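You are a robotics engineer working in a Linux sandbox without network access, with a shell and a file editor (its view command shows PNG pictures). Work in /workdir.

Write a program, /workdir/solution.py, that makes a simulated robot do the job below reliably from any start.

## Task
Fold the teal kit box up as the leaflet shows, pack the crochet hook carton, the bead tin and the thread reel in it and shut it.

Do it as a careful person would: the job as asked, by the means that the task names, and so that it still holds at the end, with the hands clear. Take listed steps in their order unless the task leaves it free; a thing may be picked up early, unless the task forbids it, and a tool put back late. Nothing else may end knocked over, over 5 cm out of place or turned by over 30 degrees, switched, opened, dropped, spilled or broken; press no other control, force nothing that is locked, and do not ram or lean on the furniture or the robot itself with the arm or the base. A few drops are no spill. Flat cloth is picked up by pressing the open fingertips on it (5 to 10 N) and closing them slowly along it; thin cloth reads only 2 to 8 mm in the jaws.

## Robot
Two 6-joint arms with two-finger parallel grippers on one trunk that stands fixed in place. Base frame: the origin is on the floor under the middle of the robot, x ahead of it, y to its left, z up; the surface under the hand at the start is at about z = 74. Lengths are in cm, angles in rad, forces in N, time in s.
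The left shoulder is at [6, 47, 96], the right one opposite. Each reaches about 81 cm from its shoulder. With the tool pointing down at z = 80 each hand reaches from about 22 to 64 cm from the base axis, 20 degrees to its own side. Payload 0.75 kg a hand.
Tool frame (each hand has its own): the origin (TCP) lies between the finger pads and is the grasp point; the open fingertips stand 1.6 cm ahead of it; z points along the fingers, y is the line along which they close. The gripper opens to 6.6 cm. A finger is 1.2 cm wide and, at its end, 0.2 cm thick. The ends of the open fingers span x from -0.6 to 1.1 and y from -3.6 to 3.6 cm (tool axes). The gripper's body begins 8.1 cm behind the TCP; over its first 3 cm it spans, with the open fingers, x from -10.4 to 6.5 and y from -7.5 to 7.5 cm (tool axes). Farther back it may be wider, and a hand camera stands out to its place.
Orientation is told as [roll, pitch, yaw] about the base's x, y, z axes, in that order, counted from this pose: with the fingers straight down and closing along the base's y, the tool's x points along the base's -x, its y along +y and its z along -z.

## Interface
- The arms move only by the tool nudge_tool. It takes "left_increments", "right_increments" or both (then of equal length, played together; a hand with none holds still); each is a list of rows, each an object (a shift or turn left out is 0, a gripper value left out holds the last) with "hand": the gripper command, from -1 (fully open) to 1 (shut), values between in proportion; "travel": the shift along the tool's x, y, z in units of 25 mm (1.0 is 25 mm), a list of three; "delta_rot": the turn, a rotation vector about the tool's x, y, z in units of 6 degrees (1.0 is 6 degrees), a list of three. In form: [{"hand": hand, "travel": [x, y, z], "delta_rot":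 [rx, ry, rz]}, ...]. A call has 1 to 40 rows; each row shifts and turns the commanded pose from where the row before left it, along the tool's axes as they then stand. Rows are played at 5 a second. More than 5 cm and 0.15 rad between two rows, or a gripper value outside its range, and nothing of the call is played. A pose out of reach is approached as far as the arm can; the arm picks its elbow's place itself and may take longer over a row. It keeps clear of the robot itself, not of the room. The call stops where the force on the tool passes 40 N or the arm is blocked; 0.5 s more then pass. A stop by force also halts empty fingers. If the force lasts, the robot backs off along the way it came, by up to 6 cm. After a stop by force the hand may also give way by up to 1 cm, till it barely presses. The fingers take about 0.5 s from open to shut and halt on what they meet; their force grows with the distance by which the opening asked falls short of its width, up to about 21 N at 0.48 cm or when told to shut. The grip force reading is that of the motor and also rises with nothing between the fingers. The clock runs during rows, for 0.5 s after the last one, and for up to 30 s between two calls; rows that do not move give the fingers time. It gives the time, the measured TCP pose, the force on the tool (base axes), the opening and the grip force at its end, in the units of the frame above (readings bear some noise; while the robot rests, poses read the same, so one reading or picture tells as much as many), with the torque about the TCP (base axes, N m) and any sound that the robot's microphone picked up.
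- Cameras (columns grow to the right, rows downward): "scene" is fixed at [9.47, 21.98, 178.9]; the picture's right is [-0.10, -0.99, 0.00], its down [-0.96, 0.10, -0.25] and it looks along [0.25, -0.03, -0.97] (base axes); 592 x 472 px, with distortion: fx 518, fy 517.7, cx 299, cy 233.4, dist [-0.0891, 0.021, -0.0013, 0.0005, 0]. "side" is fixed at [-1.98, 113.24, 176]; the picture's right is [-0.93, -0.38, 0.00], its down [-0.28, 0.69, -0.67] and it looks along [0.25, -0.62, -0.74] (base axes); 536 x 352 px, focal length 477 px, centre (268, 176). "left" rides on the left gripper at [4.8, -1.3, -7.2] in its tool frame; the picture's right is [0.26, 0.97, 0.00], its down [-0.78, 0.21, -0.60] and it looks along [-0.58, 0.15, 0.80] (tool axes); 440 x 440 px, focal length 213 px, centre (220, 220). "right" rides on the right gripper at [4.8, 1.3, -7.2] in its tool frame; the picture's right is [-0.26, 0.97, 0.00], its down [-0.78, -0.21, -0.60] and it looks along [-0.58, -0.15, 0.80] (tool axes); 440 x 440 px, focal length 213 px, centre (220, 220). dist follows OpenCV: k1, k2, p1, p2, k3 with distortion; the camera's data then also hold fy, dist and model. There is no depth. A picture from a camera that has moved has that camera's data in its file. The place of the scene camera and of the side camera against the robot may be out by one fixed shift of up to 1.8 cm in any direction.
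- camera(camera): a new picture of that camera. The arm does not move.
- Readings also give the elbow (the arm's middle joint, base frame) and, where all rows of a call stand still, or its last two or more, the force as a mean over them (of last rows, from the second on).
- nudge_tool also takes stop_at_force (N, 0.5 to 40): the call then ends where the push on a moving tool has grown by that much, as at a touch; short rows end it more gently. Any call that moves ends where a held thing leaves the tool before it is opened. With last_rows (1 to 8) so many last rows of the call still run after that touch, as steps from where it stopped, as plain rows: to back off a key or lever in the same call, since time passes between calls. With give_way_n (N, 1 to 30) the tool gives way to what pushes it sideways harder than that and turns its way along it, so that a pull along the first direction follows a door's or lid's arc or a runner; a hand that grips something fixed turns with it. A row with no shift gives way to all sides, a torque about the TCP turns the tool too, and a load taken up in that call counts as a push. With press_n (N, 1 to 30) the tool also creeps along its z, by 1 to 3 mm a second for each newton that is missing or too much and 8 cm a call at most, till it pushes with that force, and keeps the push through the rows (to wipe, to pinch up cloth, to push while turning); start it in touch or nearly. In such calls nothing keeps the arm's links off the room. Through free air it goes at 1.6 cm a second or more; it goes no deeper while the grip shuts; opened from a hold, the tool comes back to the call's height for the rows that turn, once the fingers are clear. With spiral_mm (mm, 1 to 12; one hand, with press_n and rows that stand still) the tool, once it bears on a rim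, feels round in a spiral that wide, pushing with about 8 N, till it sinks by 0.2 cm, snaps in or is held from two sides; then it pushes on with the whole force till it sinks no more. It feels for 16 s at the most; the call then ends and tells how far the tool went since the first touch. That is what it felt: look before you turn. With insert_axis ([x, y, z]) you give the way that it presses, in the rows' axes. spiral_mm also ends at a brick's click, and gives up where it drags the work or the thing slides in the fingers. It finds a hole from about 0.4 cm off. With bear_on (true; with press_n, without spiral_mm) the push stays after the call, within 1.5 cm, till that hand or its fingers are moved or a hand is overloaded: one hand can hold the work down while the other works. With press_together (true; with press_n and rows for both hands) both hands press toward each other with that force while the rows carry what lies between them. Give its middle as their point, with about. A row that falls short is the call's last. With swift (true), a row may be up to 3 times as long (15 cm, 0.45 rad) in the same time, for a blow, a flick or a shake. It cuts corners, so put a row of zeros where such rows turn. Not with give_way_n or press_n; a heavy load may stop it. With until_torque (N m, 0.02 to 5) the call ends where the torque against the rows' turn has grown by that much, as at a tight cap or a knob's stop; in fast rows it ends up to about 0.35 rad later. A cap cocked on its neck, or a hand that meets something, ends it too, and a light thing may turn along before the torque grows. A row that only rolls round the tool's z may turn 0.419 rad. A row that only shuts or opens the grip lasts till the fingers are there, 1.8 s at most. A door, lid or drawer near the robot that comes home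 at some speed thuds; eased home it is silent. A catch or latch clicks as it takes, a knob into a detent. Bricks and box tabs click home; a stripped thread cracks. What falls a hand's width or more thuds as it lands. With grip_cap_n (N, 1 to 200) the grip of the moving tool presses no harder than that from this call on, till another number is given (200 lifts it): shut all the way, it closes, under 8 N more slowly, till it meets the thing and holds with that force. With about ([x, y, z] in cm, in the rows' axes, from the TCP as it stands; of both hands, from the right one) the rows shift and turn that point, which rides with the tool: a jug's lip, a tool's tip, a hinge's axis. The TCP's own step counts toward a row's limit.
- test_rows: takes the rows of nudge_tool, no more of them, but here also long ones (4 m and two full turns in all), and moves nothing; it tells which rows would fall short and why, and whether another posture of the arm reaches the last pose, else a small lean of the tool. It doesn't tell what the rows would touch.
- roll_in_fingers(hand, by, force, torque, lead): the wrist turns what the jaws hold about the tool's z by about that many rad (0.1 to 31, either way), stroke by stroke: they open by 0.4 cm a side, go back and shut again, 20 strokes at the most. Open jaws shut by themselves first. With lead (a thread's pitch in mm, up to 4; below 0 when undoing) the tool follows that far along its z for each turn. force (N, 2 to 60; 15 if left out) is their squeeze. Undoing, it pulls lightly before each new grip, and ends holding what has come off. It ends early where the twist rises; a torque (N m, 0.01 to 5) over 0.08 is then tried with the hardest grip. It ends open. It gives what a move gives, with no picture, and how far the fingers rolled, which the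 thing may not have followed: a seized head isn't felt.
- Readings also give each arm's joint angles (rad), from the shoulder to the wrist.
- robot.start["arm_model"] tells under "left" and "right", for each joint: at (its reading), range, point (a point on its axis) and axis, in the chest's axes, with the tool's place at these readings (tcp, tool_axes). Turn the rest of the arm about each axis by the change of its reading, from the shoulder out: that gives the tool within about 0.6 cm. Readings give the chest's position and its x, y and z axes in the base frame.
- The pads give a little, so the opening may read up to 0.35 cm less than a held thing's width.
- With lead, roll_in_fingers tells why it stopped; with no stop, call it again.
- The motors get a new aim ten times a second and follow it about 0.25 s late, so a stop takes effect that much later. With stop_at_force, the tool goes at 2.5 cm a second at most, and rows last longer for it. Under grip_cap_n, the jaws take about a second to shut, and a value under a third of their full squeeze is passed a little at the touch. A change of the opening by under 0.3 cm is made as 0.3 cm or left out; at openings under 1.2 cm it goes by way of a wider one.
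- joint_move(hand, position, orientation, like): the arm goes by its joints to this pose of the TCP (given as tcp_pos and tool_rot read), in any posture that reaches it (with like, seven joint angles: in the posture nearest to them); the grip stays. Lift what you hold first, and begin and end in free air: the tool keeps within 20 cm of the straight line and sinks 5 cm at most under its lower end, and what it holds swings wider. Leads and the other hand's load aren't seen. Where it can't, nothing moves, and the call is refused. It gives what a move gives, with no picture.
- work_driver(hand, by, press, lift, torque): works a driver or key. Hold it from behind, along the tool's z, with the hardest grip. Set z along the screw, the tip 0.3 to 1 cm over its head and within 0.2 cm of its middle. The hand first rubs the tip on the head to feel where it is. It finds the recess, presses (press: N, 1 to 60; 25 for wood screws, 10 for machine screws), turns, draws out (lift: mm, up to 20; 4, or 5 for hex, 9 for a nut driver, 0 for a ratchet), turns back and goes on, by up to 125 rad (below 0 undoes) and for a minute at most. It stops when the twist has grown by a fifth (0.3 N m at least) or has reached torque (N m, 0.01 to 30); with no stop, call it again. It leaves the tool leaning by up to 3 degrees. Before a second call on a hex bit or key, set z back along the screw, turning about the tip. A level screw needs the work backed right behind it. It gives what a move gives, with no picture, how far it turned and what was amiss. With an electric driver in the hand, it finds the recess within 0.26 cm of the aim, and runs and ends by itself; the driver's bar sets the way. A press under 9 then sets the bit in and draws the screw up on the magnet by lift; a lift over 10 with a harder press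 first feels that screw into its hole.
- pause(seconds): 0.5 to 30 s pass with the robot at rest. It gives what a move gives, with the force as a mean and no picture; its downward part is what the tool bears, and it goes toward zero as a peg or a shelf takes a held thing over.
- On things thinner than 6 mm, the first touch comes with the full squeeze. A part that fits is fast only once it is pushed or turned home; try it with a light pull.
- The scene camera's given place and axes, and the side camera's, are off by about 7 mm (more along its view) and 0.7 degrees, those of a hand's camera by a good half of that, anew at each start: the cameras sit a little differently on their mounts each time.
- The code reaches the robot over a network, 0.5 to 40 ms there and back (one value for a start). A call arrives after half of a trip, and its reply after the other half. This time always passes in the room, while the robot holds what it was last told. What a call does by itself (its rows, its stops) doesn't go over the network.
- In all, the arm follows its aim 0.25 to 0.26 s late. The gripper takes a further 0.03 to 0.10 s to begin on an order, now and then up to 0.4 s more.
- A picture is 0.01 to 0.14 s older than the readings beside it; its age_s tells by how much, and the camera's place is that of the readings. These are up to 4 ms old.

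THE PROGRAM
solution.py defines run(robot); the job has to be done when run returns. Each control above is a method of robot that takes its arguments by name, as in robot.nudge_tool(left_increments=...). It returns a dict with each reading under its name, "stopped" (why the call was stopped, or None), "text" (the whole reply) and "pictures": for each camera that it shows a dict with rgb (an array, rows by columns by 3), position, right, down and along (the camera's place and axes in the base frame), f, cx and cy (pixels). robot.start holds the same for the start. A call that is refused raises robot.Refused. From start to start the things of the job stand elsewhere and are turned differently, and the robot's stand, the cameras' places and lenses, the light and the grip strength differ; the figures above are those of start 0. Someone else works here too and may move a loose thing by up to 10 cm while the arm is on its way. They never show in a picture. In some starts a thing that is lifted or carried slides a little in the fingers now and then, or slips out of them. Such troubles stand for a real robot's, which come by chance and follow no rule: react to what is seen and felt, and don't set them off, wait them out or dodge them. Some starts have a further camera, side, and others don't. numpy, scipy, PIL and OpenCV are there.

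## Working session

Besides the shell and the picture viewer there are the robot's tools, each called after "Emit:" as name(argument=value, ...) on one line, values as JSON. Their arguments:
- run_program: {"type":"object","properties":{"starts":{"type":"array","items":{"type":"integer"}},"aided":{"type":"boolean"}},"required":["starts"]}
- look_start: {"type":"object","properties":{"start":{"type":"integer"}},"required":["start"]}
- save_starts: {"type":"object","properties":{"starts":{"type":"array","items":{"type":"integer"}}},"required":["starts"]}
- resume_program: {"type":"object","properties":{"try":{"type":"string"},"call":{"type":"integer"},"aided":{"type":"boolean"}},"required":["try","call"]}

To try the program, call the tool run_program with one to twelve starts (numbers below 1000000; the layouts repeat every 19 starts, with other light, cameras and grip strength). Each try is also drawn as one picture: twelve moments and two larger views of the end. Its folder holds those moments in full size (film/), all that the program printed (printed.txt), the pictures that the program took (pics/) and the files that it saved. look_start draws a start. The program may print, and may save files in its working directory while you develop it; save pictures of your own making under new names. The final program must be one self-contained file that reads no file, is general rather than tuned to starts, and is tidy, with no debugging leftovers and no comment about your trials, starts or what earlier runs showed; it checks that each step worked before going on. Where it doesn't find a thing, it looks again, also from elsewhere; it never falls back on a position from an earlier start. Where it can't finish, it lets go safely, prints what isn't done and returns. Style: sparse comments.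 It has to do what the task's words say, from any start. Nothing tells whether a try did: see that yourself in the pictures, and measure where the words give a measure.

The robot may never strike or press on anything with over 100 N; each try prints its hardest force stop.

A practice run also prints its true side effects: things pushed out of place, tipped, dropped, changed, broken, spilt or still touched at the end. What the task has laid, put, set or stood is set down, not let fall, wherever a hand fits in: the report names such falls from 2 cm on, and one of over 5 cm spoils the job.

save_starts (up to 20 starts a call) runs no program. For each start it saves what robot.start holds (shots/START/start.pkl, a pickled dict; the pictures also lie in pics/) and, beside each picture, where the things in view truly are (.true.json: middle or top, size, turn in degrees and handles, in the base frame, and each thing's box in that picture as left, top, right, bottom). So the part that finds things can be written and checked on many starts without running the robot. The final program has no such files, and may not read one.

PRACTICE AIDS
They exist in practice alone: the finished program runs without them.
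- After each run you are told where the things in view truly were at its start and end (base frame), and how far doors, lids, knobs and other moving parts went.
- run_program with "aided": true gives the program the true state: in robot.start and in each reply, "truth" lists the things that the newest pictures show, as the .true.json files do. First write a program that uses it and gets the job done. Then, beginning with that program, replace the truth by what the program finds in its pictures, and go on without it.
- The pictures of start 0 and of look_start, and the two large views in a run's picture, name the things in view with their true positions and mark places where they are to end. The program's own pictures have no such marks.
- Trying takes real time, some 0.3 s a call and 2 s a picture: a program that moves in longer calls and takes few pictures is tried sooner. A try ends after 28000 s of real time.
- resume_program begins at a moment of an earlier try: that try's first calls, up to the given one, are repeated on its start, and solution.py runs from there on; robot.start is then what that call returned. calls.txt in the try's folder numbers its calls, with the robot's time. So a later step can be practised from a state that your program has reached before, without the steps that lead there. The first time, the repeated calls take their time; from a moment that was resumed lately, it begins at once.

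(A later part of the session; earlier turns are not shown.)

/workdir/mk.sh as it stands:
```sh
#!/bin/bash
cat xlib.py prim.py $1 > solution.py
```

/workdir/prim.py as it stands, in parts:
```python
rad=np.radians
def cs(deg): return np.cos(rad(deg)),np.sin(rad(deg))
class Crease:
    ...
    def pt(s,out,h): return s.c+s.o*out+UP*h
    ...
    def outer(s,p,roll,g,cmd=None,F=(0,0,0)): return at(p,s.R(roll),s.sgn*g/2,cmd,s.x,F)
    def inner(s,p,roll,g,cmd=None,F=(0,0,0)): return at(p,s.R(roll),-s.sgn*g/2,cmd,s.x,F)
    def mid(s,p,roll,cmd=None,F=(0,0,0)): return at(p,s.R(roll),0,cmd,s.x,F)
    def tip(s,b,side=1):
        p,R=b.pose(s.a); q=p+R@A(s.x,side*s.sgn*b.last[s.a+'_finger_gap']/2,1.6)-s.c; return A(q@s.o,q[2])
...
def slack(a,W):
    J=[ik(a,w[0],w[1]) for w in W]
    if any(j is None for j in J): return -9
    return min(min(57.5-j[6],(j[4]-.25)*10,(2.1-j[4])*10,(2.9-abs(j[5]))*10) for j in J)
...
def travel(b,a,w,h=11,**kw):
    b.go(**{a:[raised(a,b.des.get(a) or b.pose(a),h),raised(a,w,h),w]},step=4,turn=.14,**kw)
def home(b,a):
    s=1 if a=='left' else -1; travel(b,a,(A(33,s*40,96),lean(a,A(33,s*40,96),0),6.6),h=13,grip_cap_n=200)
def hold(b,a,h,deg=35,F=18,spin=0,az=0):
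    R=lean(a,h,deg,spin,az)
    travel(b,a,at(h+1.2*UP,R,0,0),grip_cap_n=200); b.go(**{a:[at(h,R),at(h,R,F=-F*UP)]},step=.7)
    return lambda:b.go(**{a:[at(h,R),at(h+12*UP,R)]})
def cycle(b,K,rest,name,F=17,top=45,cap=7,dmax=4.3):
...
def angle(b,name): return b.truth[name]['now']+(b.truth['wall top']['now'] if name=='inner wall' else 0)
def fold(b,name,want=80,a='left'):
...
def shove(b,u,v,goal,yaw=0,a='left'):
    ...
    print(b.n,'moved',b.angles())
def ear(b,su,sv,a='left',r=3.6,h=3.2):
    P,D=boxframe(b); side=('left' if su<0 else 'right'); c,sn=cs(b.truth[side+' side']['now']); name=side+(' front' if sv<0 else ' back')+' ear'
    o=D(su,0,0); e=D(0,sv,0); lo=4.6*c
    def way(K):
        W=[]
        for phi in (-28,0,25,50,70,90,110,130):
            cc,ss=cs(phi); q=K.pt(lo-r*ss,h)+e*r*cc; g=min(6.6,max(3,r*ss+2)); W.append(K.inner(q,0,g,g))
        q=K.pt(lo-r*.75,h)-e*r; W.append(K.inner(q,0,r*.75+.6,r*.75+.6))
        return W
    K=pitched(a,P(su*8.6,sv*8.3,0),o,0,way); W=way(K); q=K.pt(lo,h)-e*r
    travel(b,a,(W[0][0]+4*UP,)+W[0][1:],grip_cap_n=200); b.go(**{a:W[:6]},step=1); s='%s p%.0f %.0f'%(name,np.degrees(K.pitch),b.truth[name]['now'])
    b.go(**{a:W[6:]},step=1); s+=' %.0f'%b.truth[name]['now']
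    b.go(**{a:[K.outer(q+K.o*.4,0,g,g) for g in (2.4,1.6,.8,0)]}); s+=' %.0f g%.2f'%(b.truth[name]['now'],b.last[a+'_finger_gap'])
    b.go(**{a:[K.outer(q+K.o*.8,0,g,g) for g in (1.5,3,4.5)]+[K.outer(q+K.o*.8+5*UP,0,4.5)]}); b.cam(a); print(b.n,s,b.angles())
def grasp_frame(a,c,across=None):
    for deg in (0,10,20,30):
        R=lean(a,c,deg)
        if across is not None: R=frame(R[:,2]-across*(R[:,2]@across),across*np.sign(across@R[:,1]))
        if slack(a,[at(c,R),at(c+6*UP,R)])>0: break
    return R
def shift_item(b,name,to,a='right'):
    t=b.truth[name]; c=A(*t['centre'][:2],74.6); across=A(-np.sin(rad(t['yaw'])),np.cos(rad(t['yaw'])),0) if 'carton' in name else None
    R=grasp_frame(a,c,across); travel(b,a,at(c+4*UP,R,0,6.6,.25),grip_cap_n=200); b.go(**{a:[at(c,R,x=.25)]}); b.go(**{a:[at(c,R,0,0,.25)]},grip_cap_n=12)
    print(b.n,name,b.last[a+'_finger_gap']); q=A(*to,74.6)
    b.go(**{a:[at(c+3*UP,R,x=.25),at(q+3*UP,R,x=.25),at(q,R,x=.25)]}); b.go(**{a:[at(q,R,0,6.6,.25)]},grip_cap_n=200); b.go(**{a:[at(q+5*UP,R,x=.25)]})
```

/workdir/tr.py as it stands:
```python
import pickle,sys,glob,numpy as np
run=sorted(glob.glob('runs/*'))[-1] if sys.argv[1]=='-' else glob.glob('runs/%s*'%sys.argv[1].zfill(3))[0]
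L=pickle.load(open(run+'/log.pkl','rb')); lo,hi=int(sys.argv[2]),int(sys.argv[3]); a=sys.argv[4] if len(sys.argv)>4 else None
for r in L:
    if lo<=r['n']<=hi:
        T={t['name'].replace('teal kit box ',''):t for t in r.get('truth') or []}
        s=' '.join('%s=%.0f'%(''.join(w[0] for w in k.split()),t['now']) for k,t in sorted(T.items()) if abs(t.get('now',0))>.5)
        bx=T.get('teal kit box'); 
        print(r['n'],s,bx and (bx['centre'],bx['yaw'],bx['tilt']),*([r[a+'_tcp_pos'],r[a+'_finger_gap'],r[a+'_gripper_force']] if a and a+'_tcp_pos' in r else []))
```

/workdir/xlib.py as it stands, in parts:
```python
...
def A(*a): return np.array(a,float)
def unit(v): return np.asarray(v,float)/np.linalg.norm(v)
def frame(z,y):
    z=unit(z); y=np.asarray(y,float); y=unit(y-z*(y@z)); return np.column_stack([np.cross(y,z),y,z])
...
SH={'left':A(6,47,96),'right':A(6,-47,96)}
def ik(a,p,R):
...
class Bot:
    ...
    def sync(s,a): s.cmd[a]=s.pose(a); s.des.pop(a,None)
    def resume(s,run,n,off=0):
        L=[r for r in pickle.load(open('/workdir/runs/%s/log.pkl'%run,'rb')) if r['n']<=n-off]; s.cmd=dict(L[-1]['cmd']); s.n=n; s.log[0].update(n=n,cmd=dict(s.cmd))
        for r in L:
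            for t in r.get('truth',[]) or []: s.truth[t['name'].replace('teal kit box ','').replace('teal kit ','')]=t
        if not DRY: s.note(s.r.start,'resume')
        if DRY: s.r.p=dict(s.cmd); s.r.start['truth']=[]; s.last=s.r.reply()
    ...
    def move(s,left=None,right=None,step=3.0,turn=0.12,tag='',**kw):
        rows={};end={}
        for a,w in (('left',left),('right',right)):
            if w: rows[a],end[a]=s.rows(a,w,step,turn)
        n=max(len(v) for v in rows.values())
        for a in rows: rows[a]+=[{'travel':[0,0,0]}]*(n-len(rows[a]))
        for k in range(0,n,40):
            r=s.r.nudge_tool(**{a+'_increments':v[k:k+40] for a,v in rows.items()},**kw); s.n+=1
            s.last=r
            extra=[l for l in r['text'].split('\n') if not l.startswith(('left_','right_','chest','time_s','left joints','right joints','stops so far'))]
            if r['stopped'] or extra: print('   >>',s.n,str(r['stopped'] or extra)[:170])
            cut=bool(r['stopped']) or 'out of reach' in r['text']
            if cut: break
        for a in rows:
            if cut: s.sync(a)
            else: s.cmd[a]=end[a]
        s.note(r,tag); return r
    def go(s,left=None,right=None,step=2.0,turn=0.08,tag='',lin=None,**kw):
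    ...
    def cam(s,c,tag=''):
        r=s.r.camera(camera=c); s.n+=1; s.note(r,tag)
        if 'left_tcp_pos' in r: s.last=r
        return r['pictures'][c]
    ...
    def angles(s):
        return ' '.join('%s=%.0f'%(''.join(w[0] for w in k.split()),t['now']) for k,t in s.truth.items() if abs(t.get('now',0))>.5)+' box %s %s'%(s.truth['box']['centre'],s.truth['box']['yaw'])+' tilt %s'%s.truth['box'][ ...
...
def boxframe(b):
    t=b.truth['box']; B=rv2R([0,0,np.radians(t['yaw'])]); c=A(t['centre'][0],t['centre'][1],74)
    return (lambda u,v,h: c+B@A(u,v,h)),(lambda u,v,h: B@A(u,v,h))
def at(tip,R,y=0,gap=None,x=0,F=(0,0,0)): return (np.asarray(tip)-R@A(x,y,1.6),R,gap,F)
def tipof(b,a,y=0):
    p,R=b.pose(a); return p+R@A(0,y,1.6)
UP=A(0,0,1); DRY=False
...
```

```bash
cd /workdir
python3 - <<'E'
s=open('prim.py').read()
i=s.index('def ear('); j=s.index('def grasp_frame')
s=s[:i]+'''def ear(b,su,sv,a='left',r=3.8,h=3.5,top=162):
    P,D=boxframe(b); side=('left' if su<0 else 'right'); name=side+(' front' if sv<0 else ' back')+' ear'
    s0,f0=b.truth[side+' side']['now'],b.truth[name]['now']; o=D(su,0,0); e=D(0,sv,0); c=P(su*8.6,sv*8.3,.08)
    def pose(sigma,phi,flip,lean,gap=None,up=0):
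        w=o*cs(sigma)[0]+UP*cs(sigma)[1]; n=UP*cs(sigma)[0]-o*cs(sigma)[1]; d=e*cs(phi)[0]+n*cs(phi)[1]; q=c+w*h+d*r
        t=np.tan(rad(lean))*(d@unit((SH[a]-q)*A(1,1,0)))
        return at(q+up*UP,frame(-w-t*d,flip*np.cross(w,d)),0,gap,.25)
    def way(flip,lean): return [pose(86,phi,flip,lean) for phi in np.linspace(f0,top,14)]
    def score(fl):
        W=way(*fl); q=[ik(a,*w[:2]) for w in W]
        if any(j is None for j in q) or np.abs(np.diff([j[5] for j in q])).max()>2: return -99
        return min(0,slack(a,W))-.01*fl[1]-.01*max(abs(j[5]) for j in q)
    fl=max([(f,l) for f in (1,-1) for l in (0,10,20)],key=score); s='%s %s'%(name,fl)
    travel(b,a,pose(s0,f0,*fl,4,3.5),grip_cap_n=200); b.go(**{a:[pose(s0,f0,*fl)]}); b.go(**{a:[pose(s0,f0,*fl,0)]}); s+=' g%.2f'%b.last[a+'_finger_gap']
    for W in (way(*fl)[:5],way(*fl)[5:9],way(*fl)[9:]):
        b.go(**{a:W},turn=.14); s+=' [%.0f %.0f g%.2f]'%(b.truth[name]['now'],b.truth[side+' side']['now'],b.last[a+'_finger_gap'])
    b.go(**{a:[pose(86,phi,*fl) for phi in np.linspace(top,95,5)]+[pose(86,90,*fl,2.5),pose(86,88,*fl,2.5),pose(86,88,*fl,2.5,5)]},turn=.14); b.cam(a); print(b.n,s,b.angles())
'''+s[j:]
open('prim.py','w').write(s)
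E
cat > e19.py <<'E'
def job(b):
    b.resume('034_start8',128)
    ear(b,-1,-1); home(b,'left'); p,R=b.pose('right'); b.go(right=[(p+8*UP,R)])
    P,D=boxframe(b); free=hold(b,'right',P(-5,-16.5,.15),25,az=30)
    ear(b,1,-1); home(b,'left'); free(); b.cam('side')
    home(b,'right'); fold(b,'inner wall',20); home(b,'left'); b.cam('side')
E
./mk.sh e19.py && python3 dry.py 8 -v 2>&1 | cut -c1-100| head -32
```

```text
   [1] clear 6.4 low 1.3 l d46 q6 0.9..1.0 q7 0.6..0.8
   [2] clear 5.1 low 1.3 l d45 q6 0.8..0.9 q7 0.5..0.6
   [3] clear 5.4 low 1.3 l d45 q6 0.8..0.8 q7 0.5..0.5
   [4] clear 2.2 low 1.3 l d47 q6 0.9..0.9 q7 -0.2..0.7
   [5] clear 2.3 low 1.3 l d47 q6 0.9..0.9 q7 -1.1..-0.3
   [6] clear 2.2 low 1.3 l d44 q6 0.8..0.9 q7 -2.3..-1.2
   [7] clear 2.2 low 1.3 l d46 q6 0.8..1.0 q7 -2.3..-1.0
136 left front ear (1, 0) g0.00 [-12 82 g0.00] [-12 82 g0.00] [-12 82 g0.00] ls=82 lfe=-12 lbe=-13 r
   [9] clear 6.0 low 1.3 l d47 q6 1.0..1.2 q7 -0.9..0.0
   [10] clear 99.0 low 3.3 r d54 q6 0.8..0.9 q7 -0.8..-0.8
   [11] clear 99.0 low 5.8 r d54 q6 0.6..1.0 q7 -1.0..-0.8
   [12] clear 99.0 low 4.6 r d49 q6 0.6..0.6 q7 -1.0..-1.0
   [13] clear 4.8 low 4.6 l d58 q6 1.2..1.3 q7 -2.4..0.0
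   [14] clear 4.3 low 4.6 l d57 q6 1.2..1.3 q7 -2.4..-2.4
   [15] clear 4.5 low 4.6 l d57 q6 1.2..1.2 q7 -2.4..-2.4
   [16] clear 2.1 low 4.6 l d57 q6 1.2..1.3 q7 -2.4..-1.6
   [17] clear 1.8 low 4.6 l d56 q6 1.0..1.3 q7 -1.5..-0.7
   [18] clear 2.0 low 4.6 l d51 q6 0.9..1.0 q7 -0.6..0.7
   [19] clear 1.3 low 4.6 l d53 q6 0.9..1.2 q7 -0.8..0.7
148 right front ear (-1, 10) g0.00 [-11 86 g0.00] [-11 86 g0.00] [-11 86 g0.00] ls=82 lfe=-12 lbe=-1
   [21] clear 2.7 low 4.6 l d53 q6 1.1..1.2 q7 -0.8..-0.0
   [22] clear 99.0 low 4.6 r d50 q6 0.6..0.8 q7 -1.0..-0.8
   [24] clear 99.0 low 16.6 r d50 q6 0.8..1.2 q7 -0.8..-0.0
   [25] clear 99.0 low 17.1 l d55 q6 1.1..1.3 q7 -1.0..-0.0
   [27] clear 99.0 low 9.0 l d56 q6 1.2..1.3 q7 -1.0..-1.0
   [28] clear 99.0 low 8.0 l d56 q6 1.2..1.2 q7 -1.0..-1.0
   [29] clear 99.0 low 8.0 l d55 q6 1.2..1.2 q7 -1.0..-1.0
   [30] clear 99.0 low 8.0 l d55 q6 1.1..1.1 q7 -1.0..-1.0
   [31] clear 99.0 low 8.1 l d55 q6 1.1..1.1 q7 -1.0..-1.0
   [32] clear 99.0 low 8.0 l d55 q6 1.1..1.1 q7 -1.0..-1.0
   [33] clear 99.0 low 8.0 l d55 q6 1.1..1.1 q7 -1.0..-1.0
   [34] clear 99.0 low 2.8 l d54 q6 0.5..1.1 q7 -1.0..0.5
```

Emit:
resume_program(try="034_start8", call=128, aided=true)

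```text
start 8: the program ran to its end; ended at 294 s after 46 calls; force stops 1, the hardest at 40 N; side effects: none; picture: runs/035_start8/film.png
truly, at the start (base frame, cm): teal kit box middle [44.6, 20.3, 74.1], turned 4.0 degrees; crochet hook carton middle [44.6, -14.8, 74.8], turned -8.0 degrees; teal kit box inside top [44.6, 20.4, 74.2], turned 4.0 degrees; bead tin middle [28.6, -8.7, 74.9], turned -98.0 degrees; thread reel middle [32.6, -1.0, 74.9], turned -67.0 degrees; teal kit box left side middle [33.3, 19.5, 74.1], turned to -0.0 degrees (shut 90.0, open 0.0); teal kit box left front ear middle [34.2, 8.3, 74.1], turned to -0.0 degrees (shut 90.0, open 0.0); teal kit box front wall middle [45.5, 9.2, 74.1], turned to -0.0 degrees (shut 90.0, open 0.0); teal kit box left back ear middle [32.5, 30.5, 74.1], turned to 0.0 degrees (shut 90.0, open 0.0); teal kit box wall top middle [45.7, 6.3, 74.1], turned to -0.0 degrees (shut 90.0, open 0.0); teal kit box inner wall middle [45.9, 3.4, 74.1], turned to -0.0 degrees (shut 90.0, open 0.0); teal kit box back wall middle [43.7, 31.5, 74.1], turned to -0.0 degrees (shut 90.0, open 0.0); teal kit box right side middle [55.9, 21.2, 74.1], turned to -0.0 degrees (shut 90.0, open 0.0); teal kit box right front ear middle [56.7, 10.1, 74.1], turned to -0.0 degrees (shut 90.0, open 0.0); teal kit box left lid wing middle [32.5, 41.8, 74.1], turned to 0.0 degrees (shut 90.0, open 0.0); teal kit box right back ear middle [55.0, 32.3, 74.1], turned to 0.0 degrees (shut 90.0, open 0.0)
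truly, at the end (base frame, cm): teal kit box middle [43.2, 21.5, 74.1], turned -52.0 degrees; crochet hook carton middle [50.0, -26.6, 74.8], turned -8.0 degrees; teal kit box inside top [43.3, 21.6, 74.2], turned -52.0 degrees; bead tin middle [30.5, -26.8, 74.9], turned -98.0 degrees; thread reel middle [37.5, -27.9, 74.9], turned -67.0 degrees; teal kit box left side middle [37.5, 28.7, 76.7], turned to 75.8 degrees (shut 90.0, open 0.0); teal kit box left back ear middle [45.7, 36.1, 76.5], turned to -12.8 degrees (shut 90.0, open 0.0); teal kit box left front ear middle [32.5, 21.2, 77.4], turned to 81.8 degrees (shut 90.0, open 0.0); teal kit box left lid wing middle [54.0, 43.3, 77.2], turned to 0.2 degrees (shut 90.0, open 0.0); teal kit box back wall middle [52.0, 28.4, 74.6], turned to 10.5 degrees (shut 90.0, open 0.0); teal kit box lid middle [60.2, 34.9, 77.1], turned to 3.7 degrees (shut 90.0, open 0.0); teal kit box front wall middle [34.5, 14.5, 74.1], turned to -0.0 degrees (shut 90.0, open 0.0); teal kit box wall top middle [32.2, 12.7, 74.1], turned to 1.2 degrees (shut 90.0, open 0.0); teal kit box right side middle [48.7, 14.6, 76.8], turned to 86.2 degrees (shut 90.0, open 0.0); teal kit box inner wall middle [30.3, 11.2, 75.5], turned to 31.3 degrees (shut 90.0, open 0.0); teal kit box right back ear middle [57.7, 21.0, 76.7], turned to -11.3 degrees (shut 90.0, open 0.0)
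truly, parts that move: teal kit box left side turns from 90 (shut) to 0 (open) degrees: -0 at the start, -0 to 152.1 on the way, 75.8 at the end; teal kit box left front ear turns from 90 (shut) to 0 (open) degrees: -0 at the start, -35.8 to 156.5 on the way, 81.8 at the end; teal kit box front wall turns from 90 (shut) to 0 (open) degrees: -0 at the start, -10.7 to 2.4 on the way, -0 at the end; teal kit box left back ear turns from 90 (shut) to 0 (open) degrees: 0 at the start, -35.7 to 0.3 on the way, -12.8 at the end; teal kit box wall top turns from 90 (shut) to 0 (open) degrees: -0 at the start, -0.7 to 10.8 on the way, 1.2 at the end; teal kit box inner wall turns from 90 (shut) to 0 (open) degrees: -0 at the start, -0.1 to 67.2 on the way, 31.3 at the end; teal kit box back wall turns from 90 (shut) to 0 (open) degrees: -0 at the start, -2.6 to 33 on the way, 10.5 at the end; teal kit box right side turns from 90 (shut) to 0 (open) degrees: -0 at the start, -0 to 153.1 on the way, 86.2 at the end
   >> 133 stopped in row 6 (left hand): the arm was blocked (hand on the other arm); the commanded pose is now the measured one
136 left front ear (1, 0) g0.06 [40 86 g0.06] [52 83 g0.10] [156 84 g0.10] rfe=-11 ls=82 lbe=-13 lfe=82 rs=86 rbe=-11 box [38.4, 19.1, 74.1] 2.0 tilt 0
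148 right front ear (-1, 10) g0.06 [26 89 g0.06] [55 99 g0.10] [61 96 g0.13] iw=1 wt=1 rfe=31 ls=82 lbe=-13 lfe=81 bw=8 rs=86 rbe=-11 l=18 rlw=1 box [42.7, 21.7, 74.1] -49.0 tilt 0
165 p0 d0.6 n5 h0.04 [-0.63 0.19 r-0.9 g6.59 f0.0 a1][-0.64 0.19 r-0.8 g6.18 f6.3 a1][-1.16 0.31 r40.8 g5.73 f4.9 a40] -> 16
172 p0 d0.8 [-0.81 0.14 r0.2 g6.56 f0.0 a15][-0.79 0.15 r0.0 g6.11 f5.9 a15][-1.22 0.34 r40.9 g5.34 f6.0 a62][-1.25 0.29 r42.7 g5.31 f4.1 a67] -> 32
```

View /workdir/runs/035_start8/film.png

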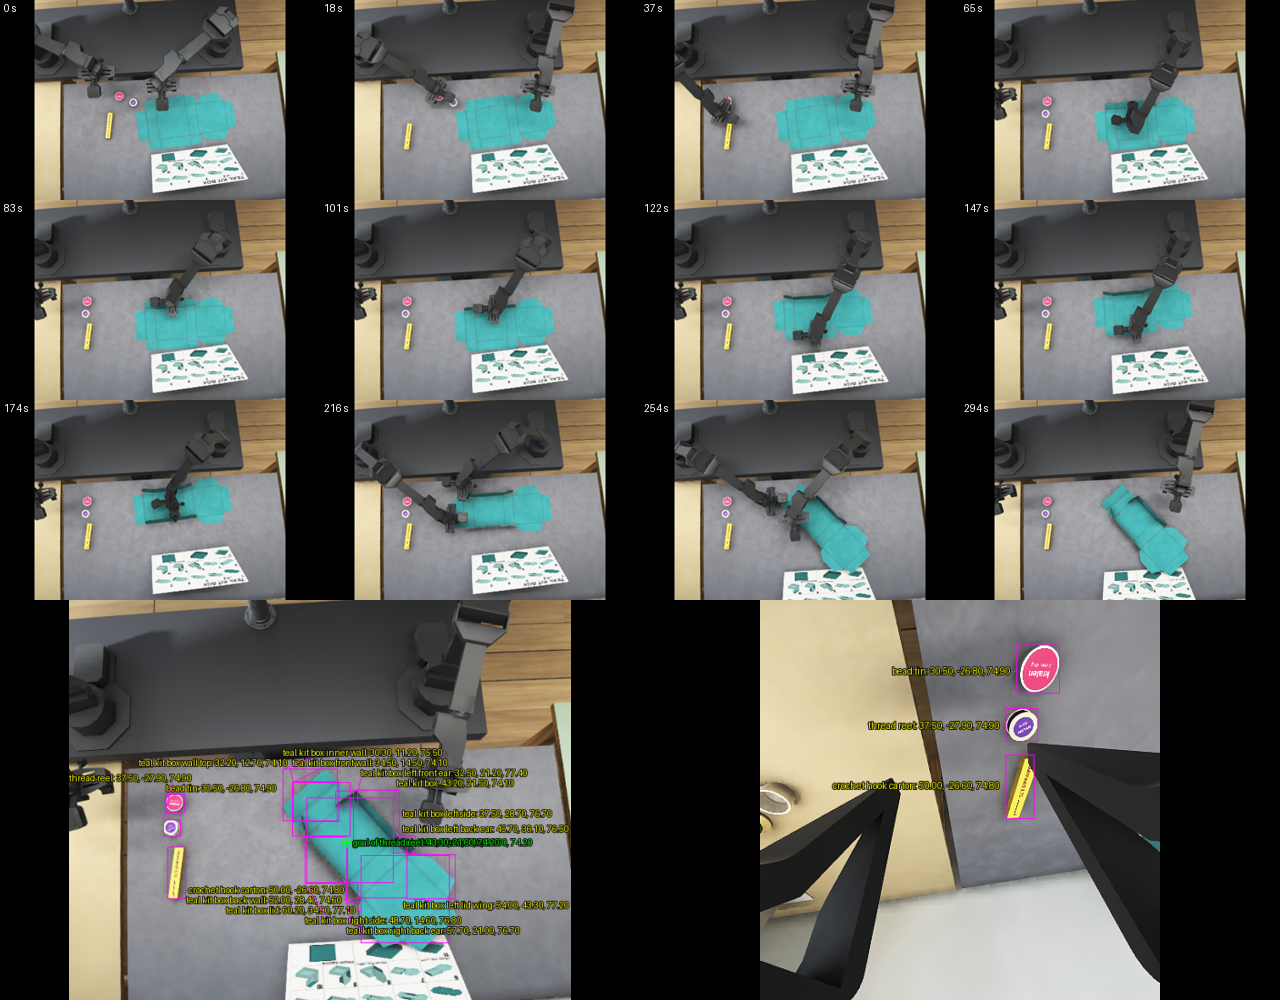

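```bash
cd /workdir && python3 tr.py 35 131 148 right | cut -c1-170; python3 - <<'E'
import pickle
L=pickle.load(open('/workdir/runs/035_start8/log.pkl','rb'))
for r in L:
    if 131<=r['n']<=147 and 'left_moment' in r: print(r['n'],r['left_moment'],r['left_contact_force'],r['right_contact_force'])
E
```

```text
131 lbe=-13 lfe=-14 ls=81 rbe=-11 rfe=-11 rs=86 ([38.5, 18.6, 74.1], 0.0, 0) [43.38, 1.55, 75.89] 0.0 26.0
132 iw=1 lbe=-13 lfe=40 ls=86 rbe=-11 rfe=-11 rs=86 wt=-1 ([38.5, 18.5, 74.1], 0.0, 0) [43.37, 1.52, 75.88] 0.0 25.8
133 bw=1 fw=-2 iw=1 lbe=-13 lfe=52 ls=83 rbe=-11 rfe=-11 rs=86 wt=1 ([37.4, 18.3, 74.2], 3.0, 1) [43.22, 1.55, 75.9] 0.0 25.4
134 bw=-2 fw=1 lbe=-13 lfe=156 ls=84 rbe=-11 rfe=-11 rs=86 ([38.4, 19.1, 74.3], 1.0, 1) [43.49, 1.42, 75.92] 0.0 26.1
135 lbe=-13 lfe=82 ls=82 rbe=-11 rfe=-11 rs=86 ([38.4, 19.1, 74.1], 2.0, 0) [43.45, 1.42, 75.92] 0.0 26.1
136 lbe=-13 lfe=82 ls=82 rbe=-11 rfe=-11 rs=86 ([38.4, 19.1, 74.1], 2.0, 0)
137 lbe=-13 lfe=82 ls=82 rfe=-11 rs=86 ([38.4, 19.1, 74.1], 2.0, 0) [43.42, 1.41, 75.91] 0.0 25.3
138 lbe=-13 lfe=82 rfe=-11 rs=86 ([38.4, 19.1, 74.1], 2.0, 0) [44.63, 2.55, 89.18] 0.0 25.8
139 lbe=-13 lfe=82 ls=82 rfe=-11 rs=86 ([38.4, 19.1, 74.1], 2.0, 0) [35.46, 4.13, 81.77] 0.0 25.2
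140 lbe=-13 lfe=82 ls=82 rfe=-11 rs=86 ([38.4, 19.1, 74.1], 2.0, 0) [34.5, 2.42, 77.35] 0.0 25.6
141 lbe=-13 lfe=82 ls=82 rbe=-11 rfe=-11 rs=86 ([38.4, 19.1, 74.1], 2.0, 0) [34.41, 2.3, 77.17] 0.0 24.9
142 lbe=-13 lfe=82 ls=82 rbe=-11 rfe=-11 rs=86 ([38.4, 19.1, 74.1], 2.0, 0) [34.4, 2.29, 77.15] 0.0 25.5
143 lbe=-13 lfe=82 ls=82 rbe=-11 rfe=-10 rs=85 ([38.4, 19.1, 74.1], 2.0, 0) [34.38, 2.29, 77.13] 0.0 25.9
144 bw=-3 fw=2 iw=2 lbe=-13 lfe=82 ls=82 rbe=-11 rfe=26 rs=89 wt=2 ([41.7, 21.7, 75.4], -15.0, 6) [34.36, 2.28, 77.06] 0.0 26.5
145 bw=7 fw=-11 iw=7 lbe=-13 lfe=81 ls=82 l=5 rbe=-11 rfe=55 rs=99 wt=10 ([46.3, 22.7, 76.7], -35.0, 6) [34.33, 2.26, 77.02] 0.0 25.9
146 bw=33 fw=-9 iw=4 lbe=-14 lfe=81 ls=82 l=18 rbe=-20 rfe=61 rs=96 wt=7 ([56.7, 18.2, 75.4], -95.0, 1) [34.3, 2.25, 76.99] 0.0 25.9
147 bw=8 iw=1 lbe=-13 lfe=81 ls=82 rbe=-11 rfe=31 rlw=1 rs=86 wt=1 ([42.7, 21.7, 74.1], -49.0, 0) [34.25, 2.23, 76.92] 0.0 25.9
148 bw=8 iw=1 lbe=-13 lfe=81 ls=82 rbe=-11 rfe=31 rlw=1 rs=86 wt=1 ([42.7, 21.7, 74.1], -49.0, 0)
131 [0.3, -0.03, -0.09] [0.9, 0.7, 5.4] [10.6, 14.8, 20.5]
132 [0.35, 0.3, -0.04] [3.4, -8.7, 3.5] [9.6, 13.3, 19.8]
133 [-0.08, -0.18, 0.01] [-5.2, 7.6, 0.8] [7.6, 7.3, 1.6]
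134 [0.14, 0.19, -0.18] [7.4, -12.3, -4.6] [5.7, 5.9, -1.9]
135 [-0.17, -0.2, 0.0] [0.2, -0.1, -6.6] [4.8, 2.7, -0.7]
137 [-0.02, -0.28, 0.02] [10.4, -2.5, -1.2] [2.8, 2.7, 0.4]
138 [-0.03, -0.23, 0.01] [10.2, -4.2, -1.2] [-0.3, 1.4, -6.2]
139 [-0.02, -0.24, 0.01] [9.1, -1.9, -1.8] [0.7, 0.9, 4.4]
140 [0.02, -0.18, 0.03] [8.5, -3.0, -1.8] [-0.1, -3.0, 3.2]
141 [0.14, 0.14, -0.05] [2.2, -1.6, 3.8] [-2.2, -2.6, 2.5]
142 [0.18, 0.15, 0.0] [1.3, -1.0, 4.5] [-1.1, -2.6, 2.6]
143 [0.26, 0.02, -0.02] [0.1, 0.3, 6.7] [-1.9, -3.0, 1.9]
144 [-0.07, 0.21, 0.1] [14.1, -13.8, -4.8] [-1.6, -2.8, 3.1]
145 [0.18, 0.52, 0.42] [11.5, -12.2, -0.7] [-1.9, -3.2, 2.7]
146 [0.25, -0.3, 0.4] [-16.8, 9.1, 6.3] [-2.3, -3.2, 2.1]
147 [0.07, 0.02, 0.02] [6.1, -5.8, -5.2] [-2.0, -2.5, 2.2]
```

```bash
cd /workdir
python3 - <<'E'
s=open('xlib.py').read()
s=s.replace("""        for a in rows:
            if cut: s.sync(a)
            else: s.cmd[a]=end[a]
""","""        for a in rows:
            if cut: s.sync(a)
            else: s.cmd[a]=end[a]
        if r['stopped'] and 'left the tool' not in r['stopped']: s.sync('left'); s.sync('right')
""")
open('xlib.py','w').write(s)
s=open('prim.py').read()
s=s.replace("b.go(**{a:[at(h,R),at(h,R,F=-F*UP)]},step=.7)\n","b.go(**{a:[at(h,R),at(h,R,F=-F*UP)]},step=.7); print(b.n,'hold',tipof(b,a).round(2),b.last[a+'_contact_force'])\n")
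s+='''def chain(al,h,s,ell=0,face=0):
    d=lambda t:A(*cs(t)); th=al+h
    return A(0,.075)+5.41*d(al)+.49*d(al+h/2)+s*d(th)+.075*A(cs(th)[1],-cs(th)[0])-ell*d(max(th,face))
def front(b,a='right'):
    P,D=boxframe(b); K=Crease(a,P(0,-8.45,0),D(0,-1,0)); a0=b.truth['front wall']['now']; h0=angle(b,'inner wall')
    def st(): print(b.n,'  tip',K.tip(b,-1).round(1),K.tip(b).round(1),'g%.2f'%b.last[a+'_finger_gap'],b.angles())
    def up(al,h,roll,g,back=0):
        q=chain(al,h,5.25,1.7,113+roll); return K.inner(K.pt(q[0]+.15+back,max(q[1],.35)),roll,g,g)
    def both(h,low,out=.1):
        q=chain(90,h,3.55); d=A(out,low)-q; g=np.hypot(*d); return K.inner(K.pt(*q),np.degrees(np.arctan2(d[1],d[0])),g,g)
    w=up(a0,h0,-40,0,1.5); travel(b,a,(w[0]+2*UP,)+w[1:],grip_cap_n=200)
    b.go(**{a:[w,up(a0,h0,-40,0),up(7,h0+14,-40,0),up(14,h0+22,-40,0)]},step=.7); st()
    b.go(**{a:[up(27,h0+25,-42,1.5),up(40,h0+28,-45,4)]},step=.7); st()
    b.go(**{a:[up(55,h0+30,-48,4.6),up(70,63,-50,4.8),up(80,67,-46,4.8),both(75,4.2,.25)]},step=.7); st(); b.cam('side')
    b.go(**{a:[both(90,4),both(105,3.9),both(120,3.7)]},step=.7); st(); b.cam('side')
    b.go(**{a:[both(135,3.1),both(150,2.55),K.outer(K.pt(.1,1.2),0,2,2)]},step=.7); st()
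    b.go(**{a:[K.outer(K.pt(.1,1),0,g,g) for g in (1.5,1,.7,.7)]+[K.outer(K.pt(.1,1),0,.6,0)]*2}); st(); b.cam('side')
    b.go(**{a:[K.mid(K.pt(-.25,1),0,3)]}); st()
'''
open('prim.py','w').write(s)
E
cat > e20.py <<'E'
def job(b):
    b.resume('034_start8',166)
    shift_item(b,'thread reel',(52,-14)); shift_item(b,'bead tin',(29,-29)); home(b,'right')
    shove(b,-8.6,4,(39,0))
    P,D=boxframe(b); free=hold(b,'left',P(0,21,.15),20)
    ear(b,-1,-1,'right'); ear(b,1,-1,'right'); home(b,'right'); free()
    P,D=boxframe(b); free=hold(b,'left',P(0,6,.15),30,spin=90,az=-38)
    front(b); b.go(right=[(b.pose('right')[0]+8*UP,b.pose('right')[1])]); b.cam('side'); b.cam('right'); print(b.angles())
E
./mk.sh e20.py && python3 dry.py 8 -v 2>&1 | cut -c1-100| awk '{ if ($0 !~ /clear 99/) print }' | head -50
```

```text
169 thread reel 6.6
175 bead tin 6.6
186 moved ls=81 lbe=-13 wt=5 iw=21 rs=86 rfe=-2 rbe=-11 box [39, 0, 74.1] 0 tilt 0
188 hold [39.   21.   74.15] [0, 0, 0]
   [28] clear 10.2 low 5.4 r d49 q6 0.9..1.0 q7 -0.2..0.7
   [29] clear 10.2 low 5.4 r d49 q6 0.9..1.0 q7 -0.2..1.0
196 left front ear (1, 0) g0.00 [-0 81 g0.00] [-0 81 g0.00] [-0 81 g0.00] ls=81 lbe=-13 wt=5 iw=21 r
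204 right front ear (-1, 20) g0.00 [-2 86 g0.00] [-2 86 g0.00] [-2 86 g0.00] ls=81 lbe=-13 wt=5 iw=2
Traceback (most recent call last):
  File "/workdir/dry.py", line 44, in <module>
    m=Mock(st); g['run'](m); print('time',m.t,'calls',m.n)
                ~~~~~~~~^^^
  File "solution.py", line 127, in run
    try: job(b)
         ~~~^^^
  File "solution.py", line 291, in job
    P,D=boxframe(b); free=hold(b,'left',P(0,6,.15),30,spin=90,az=-38)
                          ~~~~^^^^^^^^^^^^^^^^^^^^^^^^^^^^^^^^^^^^^^^
  File "solution.py", line 182, in hold
    travel(b,a,at(h+1.2*UP,R,0,0),grip_cap_n=200); b.go(**{a:[at(h,R),at(h,R,F=-F*UP)]},step=.7); pr
    ~~~~~~^^^^^^^^^^^^^^^^^^^^^^^^^^^^^^^^^^^^^^^
  File "solution.py", line 177, in travel
    b.go(**{a:[raised(a,b.des.get(a) or b.pose(a),h),raised(a,w,h),w]},step=4,turn=.14,**kw)
    ~~~~^^^^^^^^^^^^^^^^^^^^^^^^^^^^^^^^^^^^^^^^^^^^^^^^^^^^^^^^^^^^^^^^^^^^^^^^^^^^^^^^^^^^
  File "solution.py", line 105, in go
    if j is None or j[1]>1.21 or j[4]<.15 or j[4]>2.15 or abs(j[5])>3.0: raise RuntimeError('unreach
                                                                         ^^^^^^^^^^^^^^^^^^^^^^^^^^^
RuntimeError: unreachable left [38.98841386  6.7999161  76.73564065] [-0.74350871  0.68378334  1.484
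 44.6608127 ]
```

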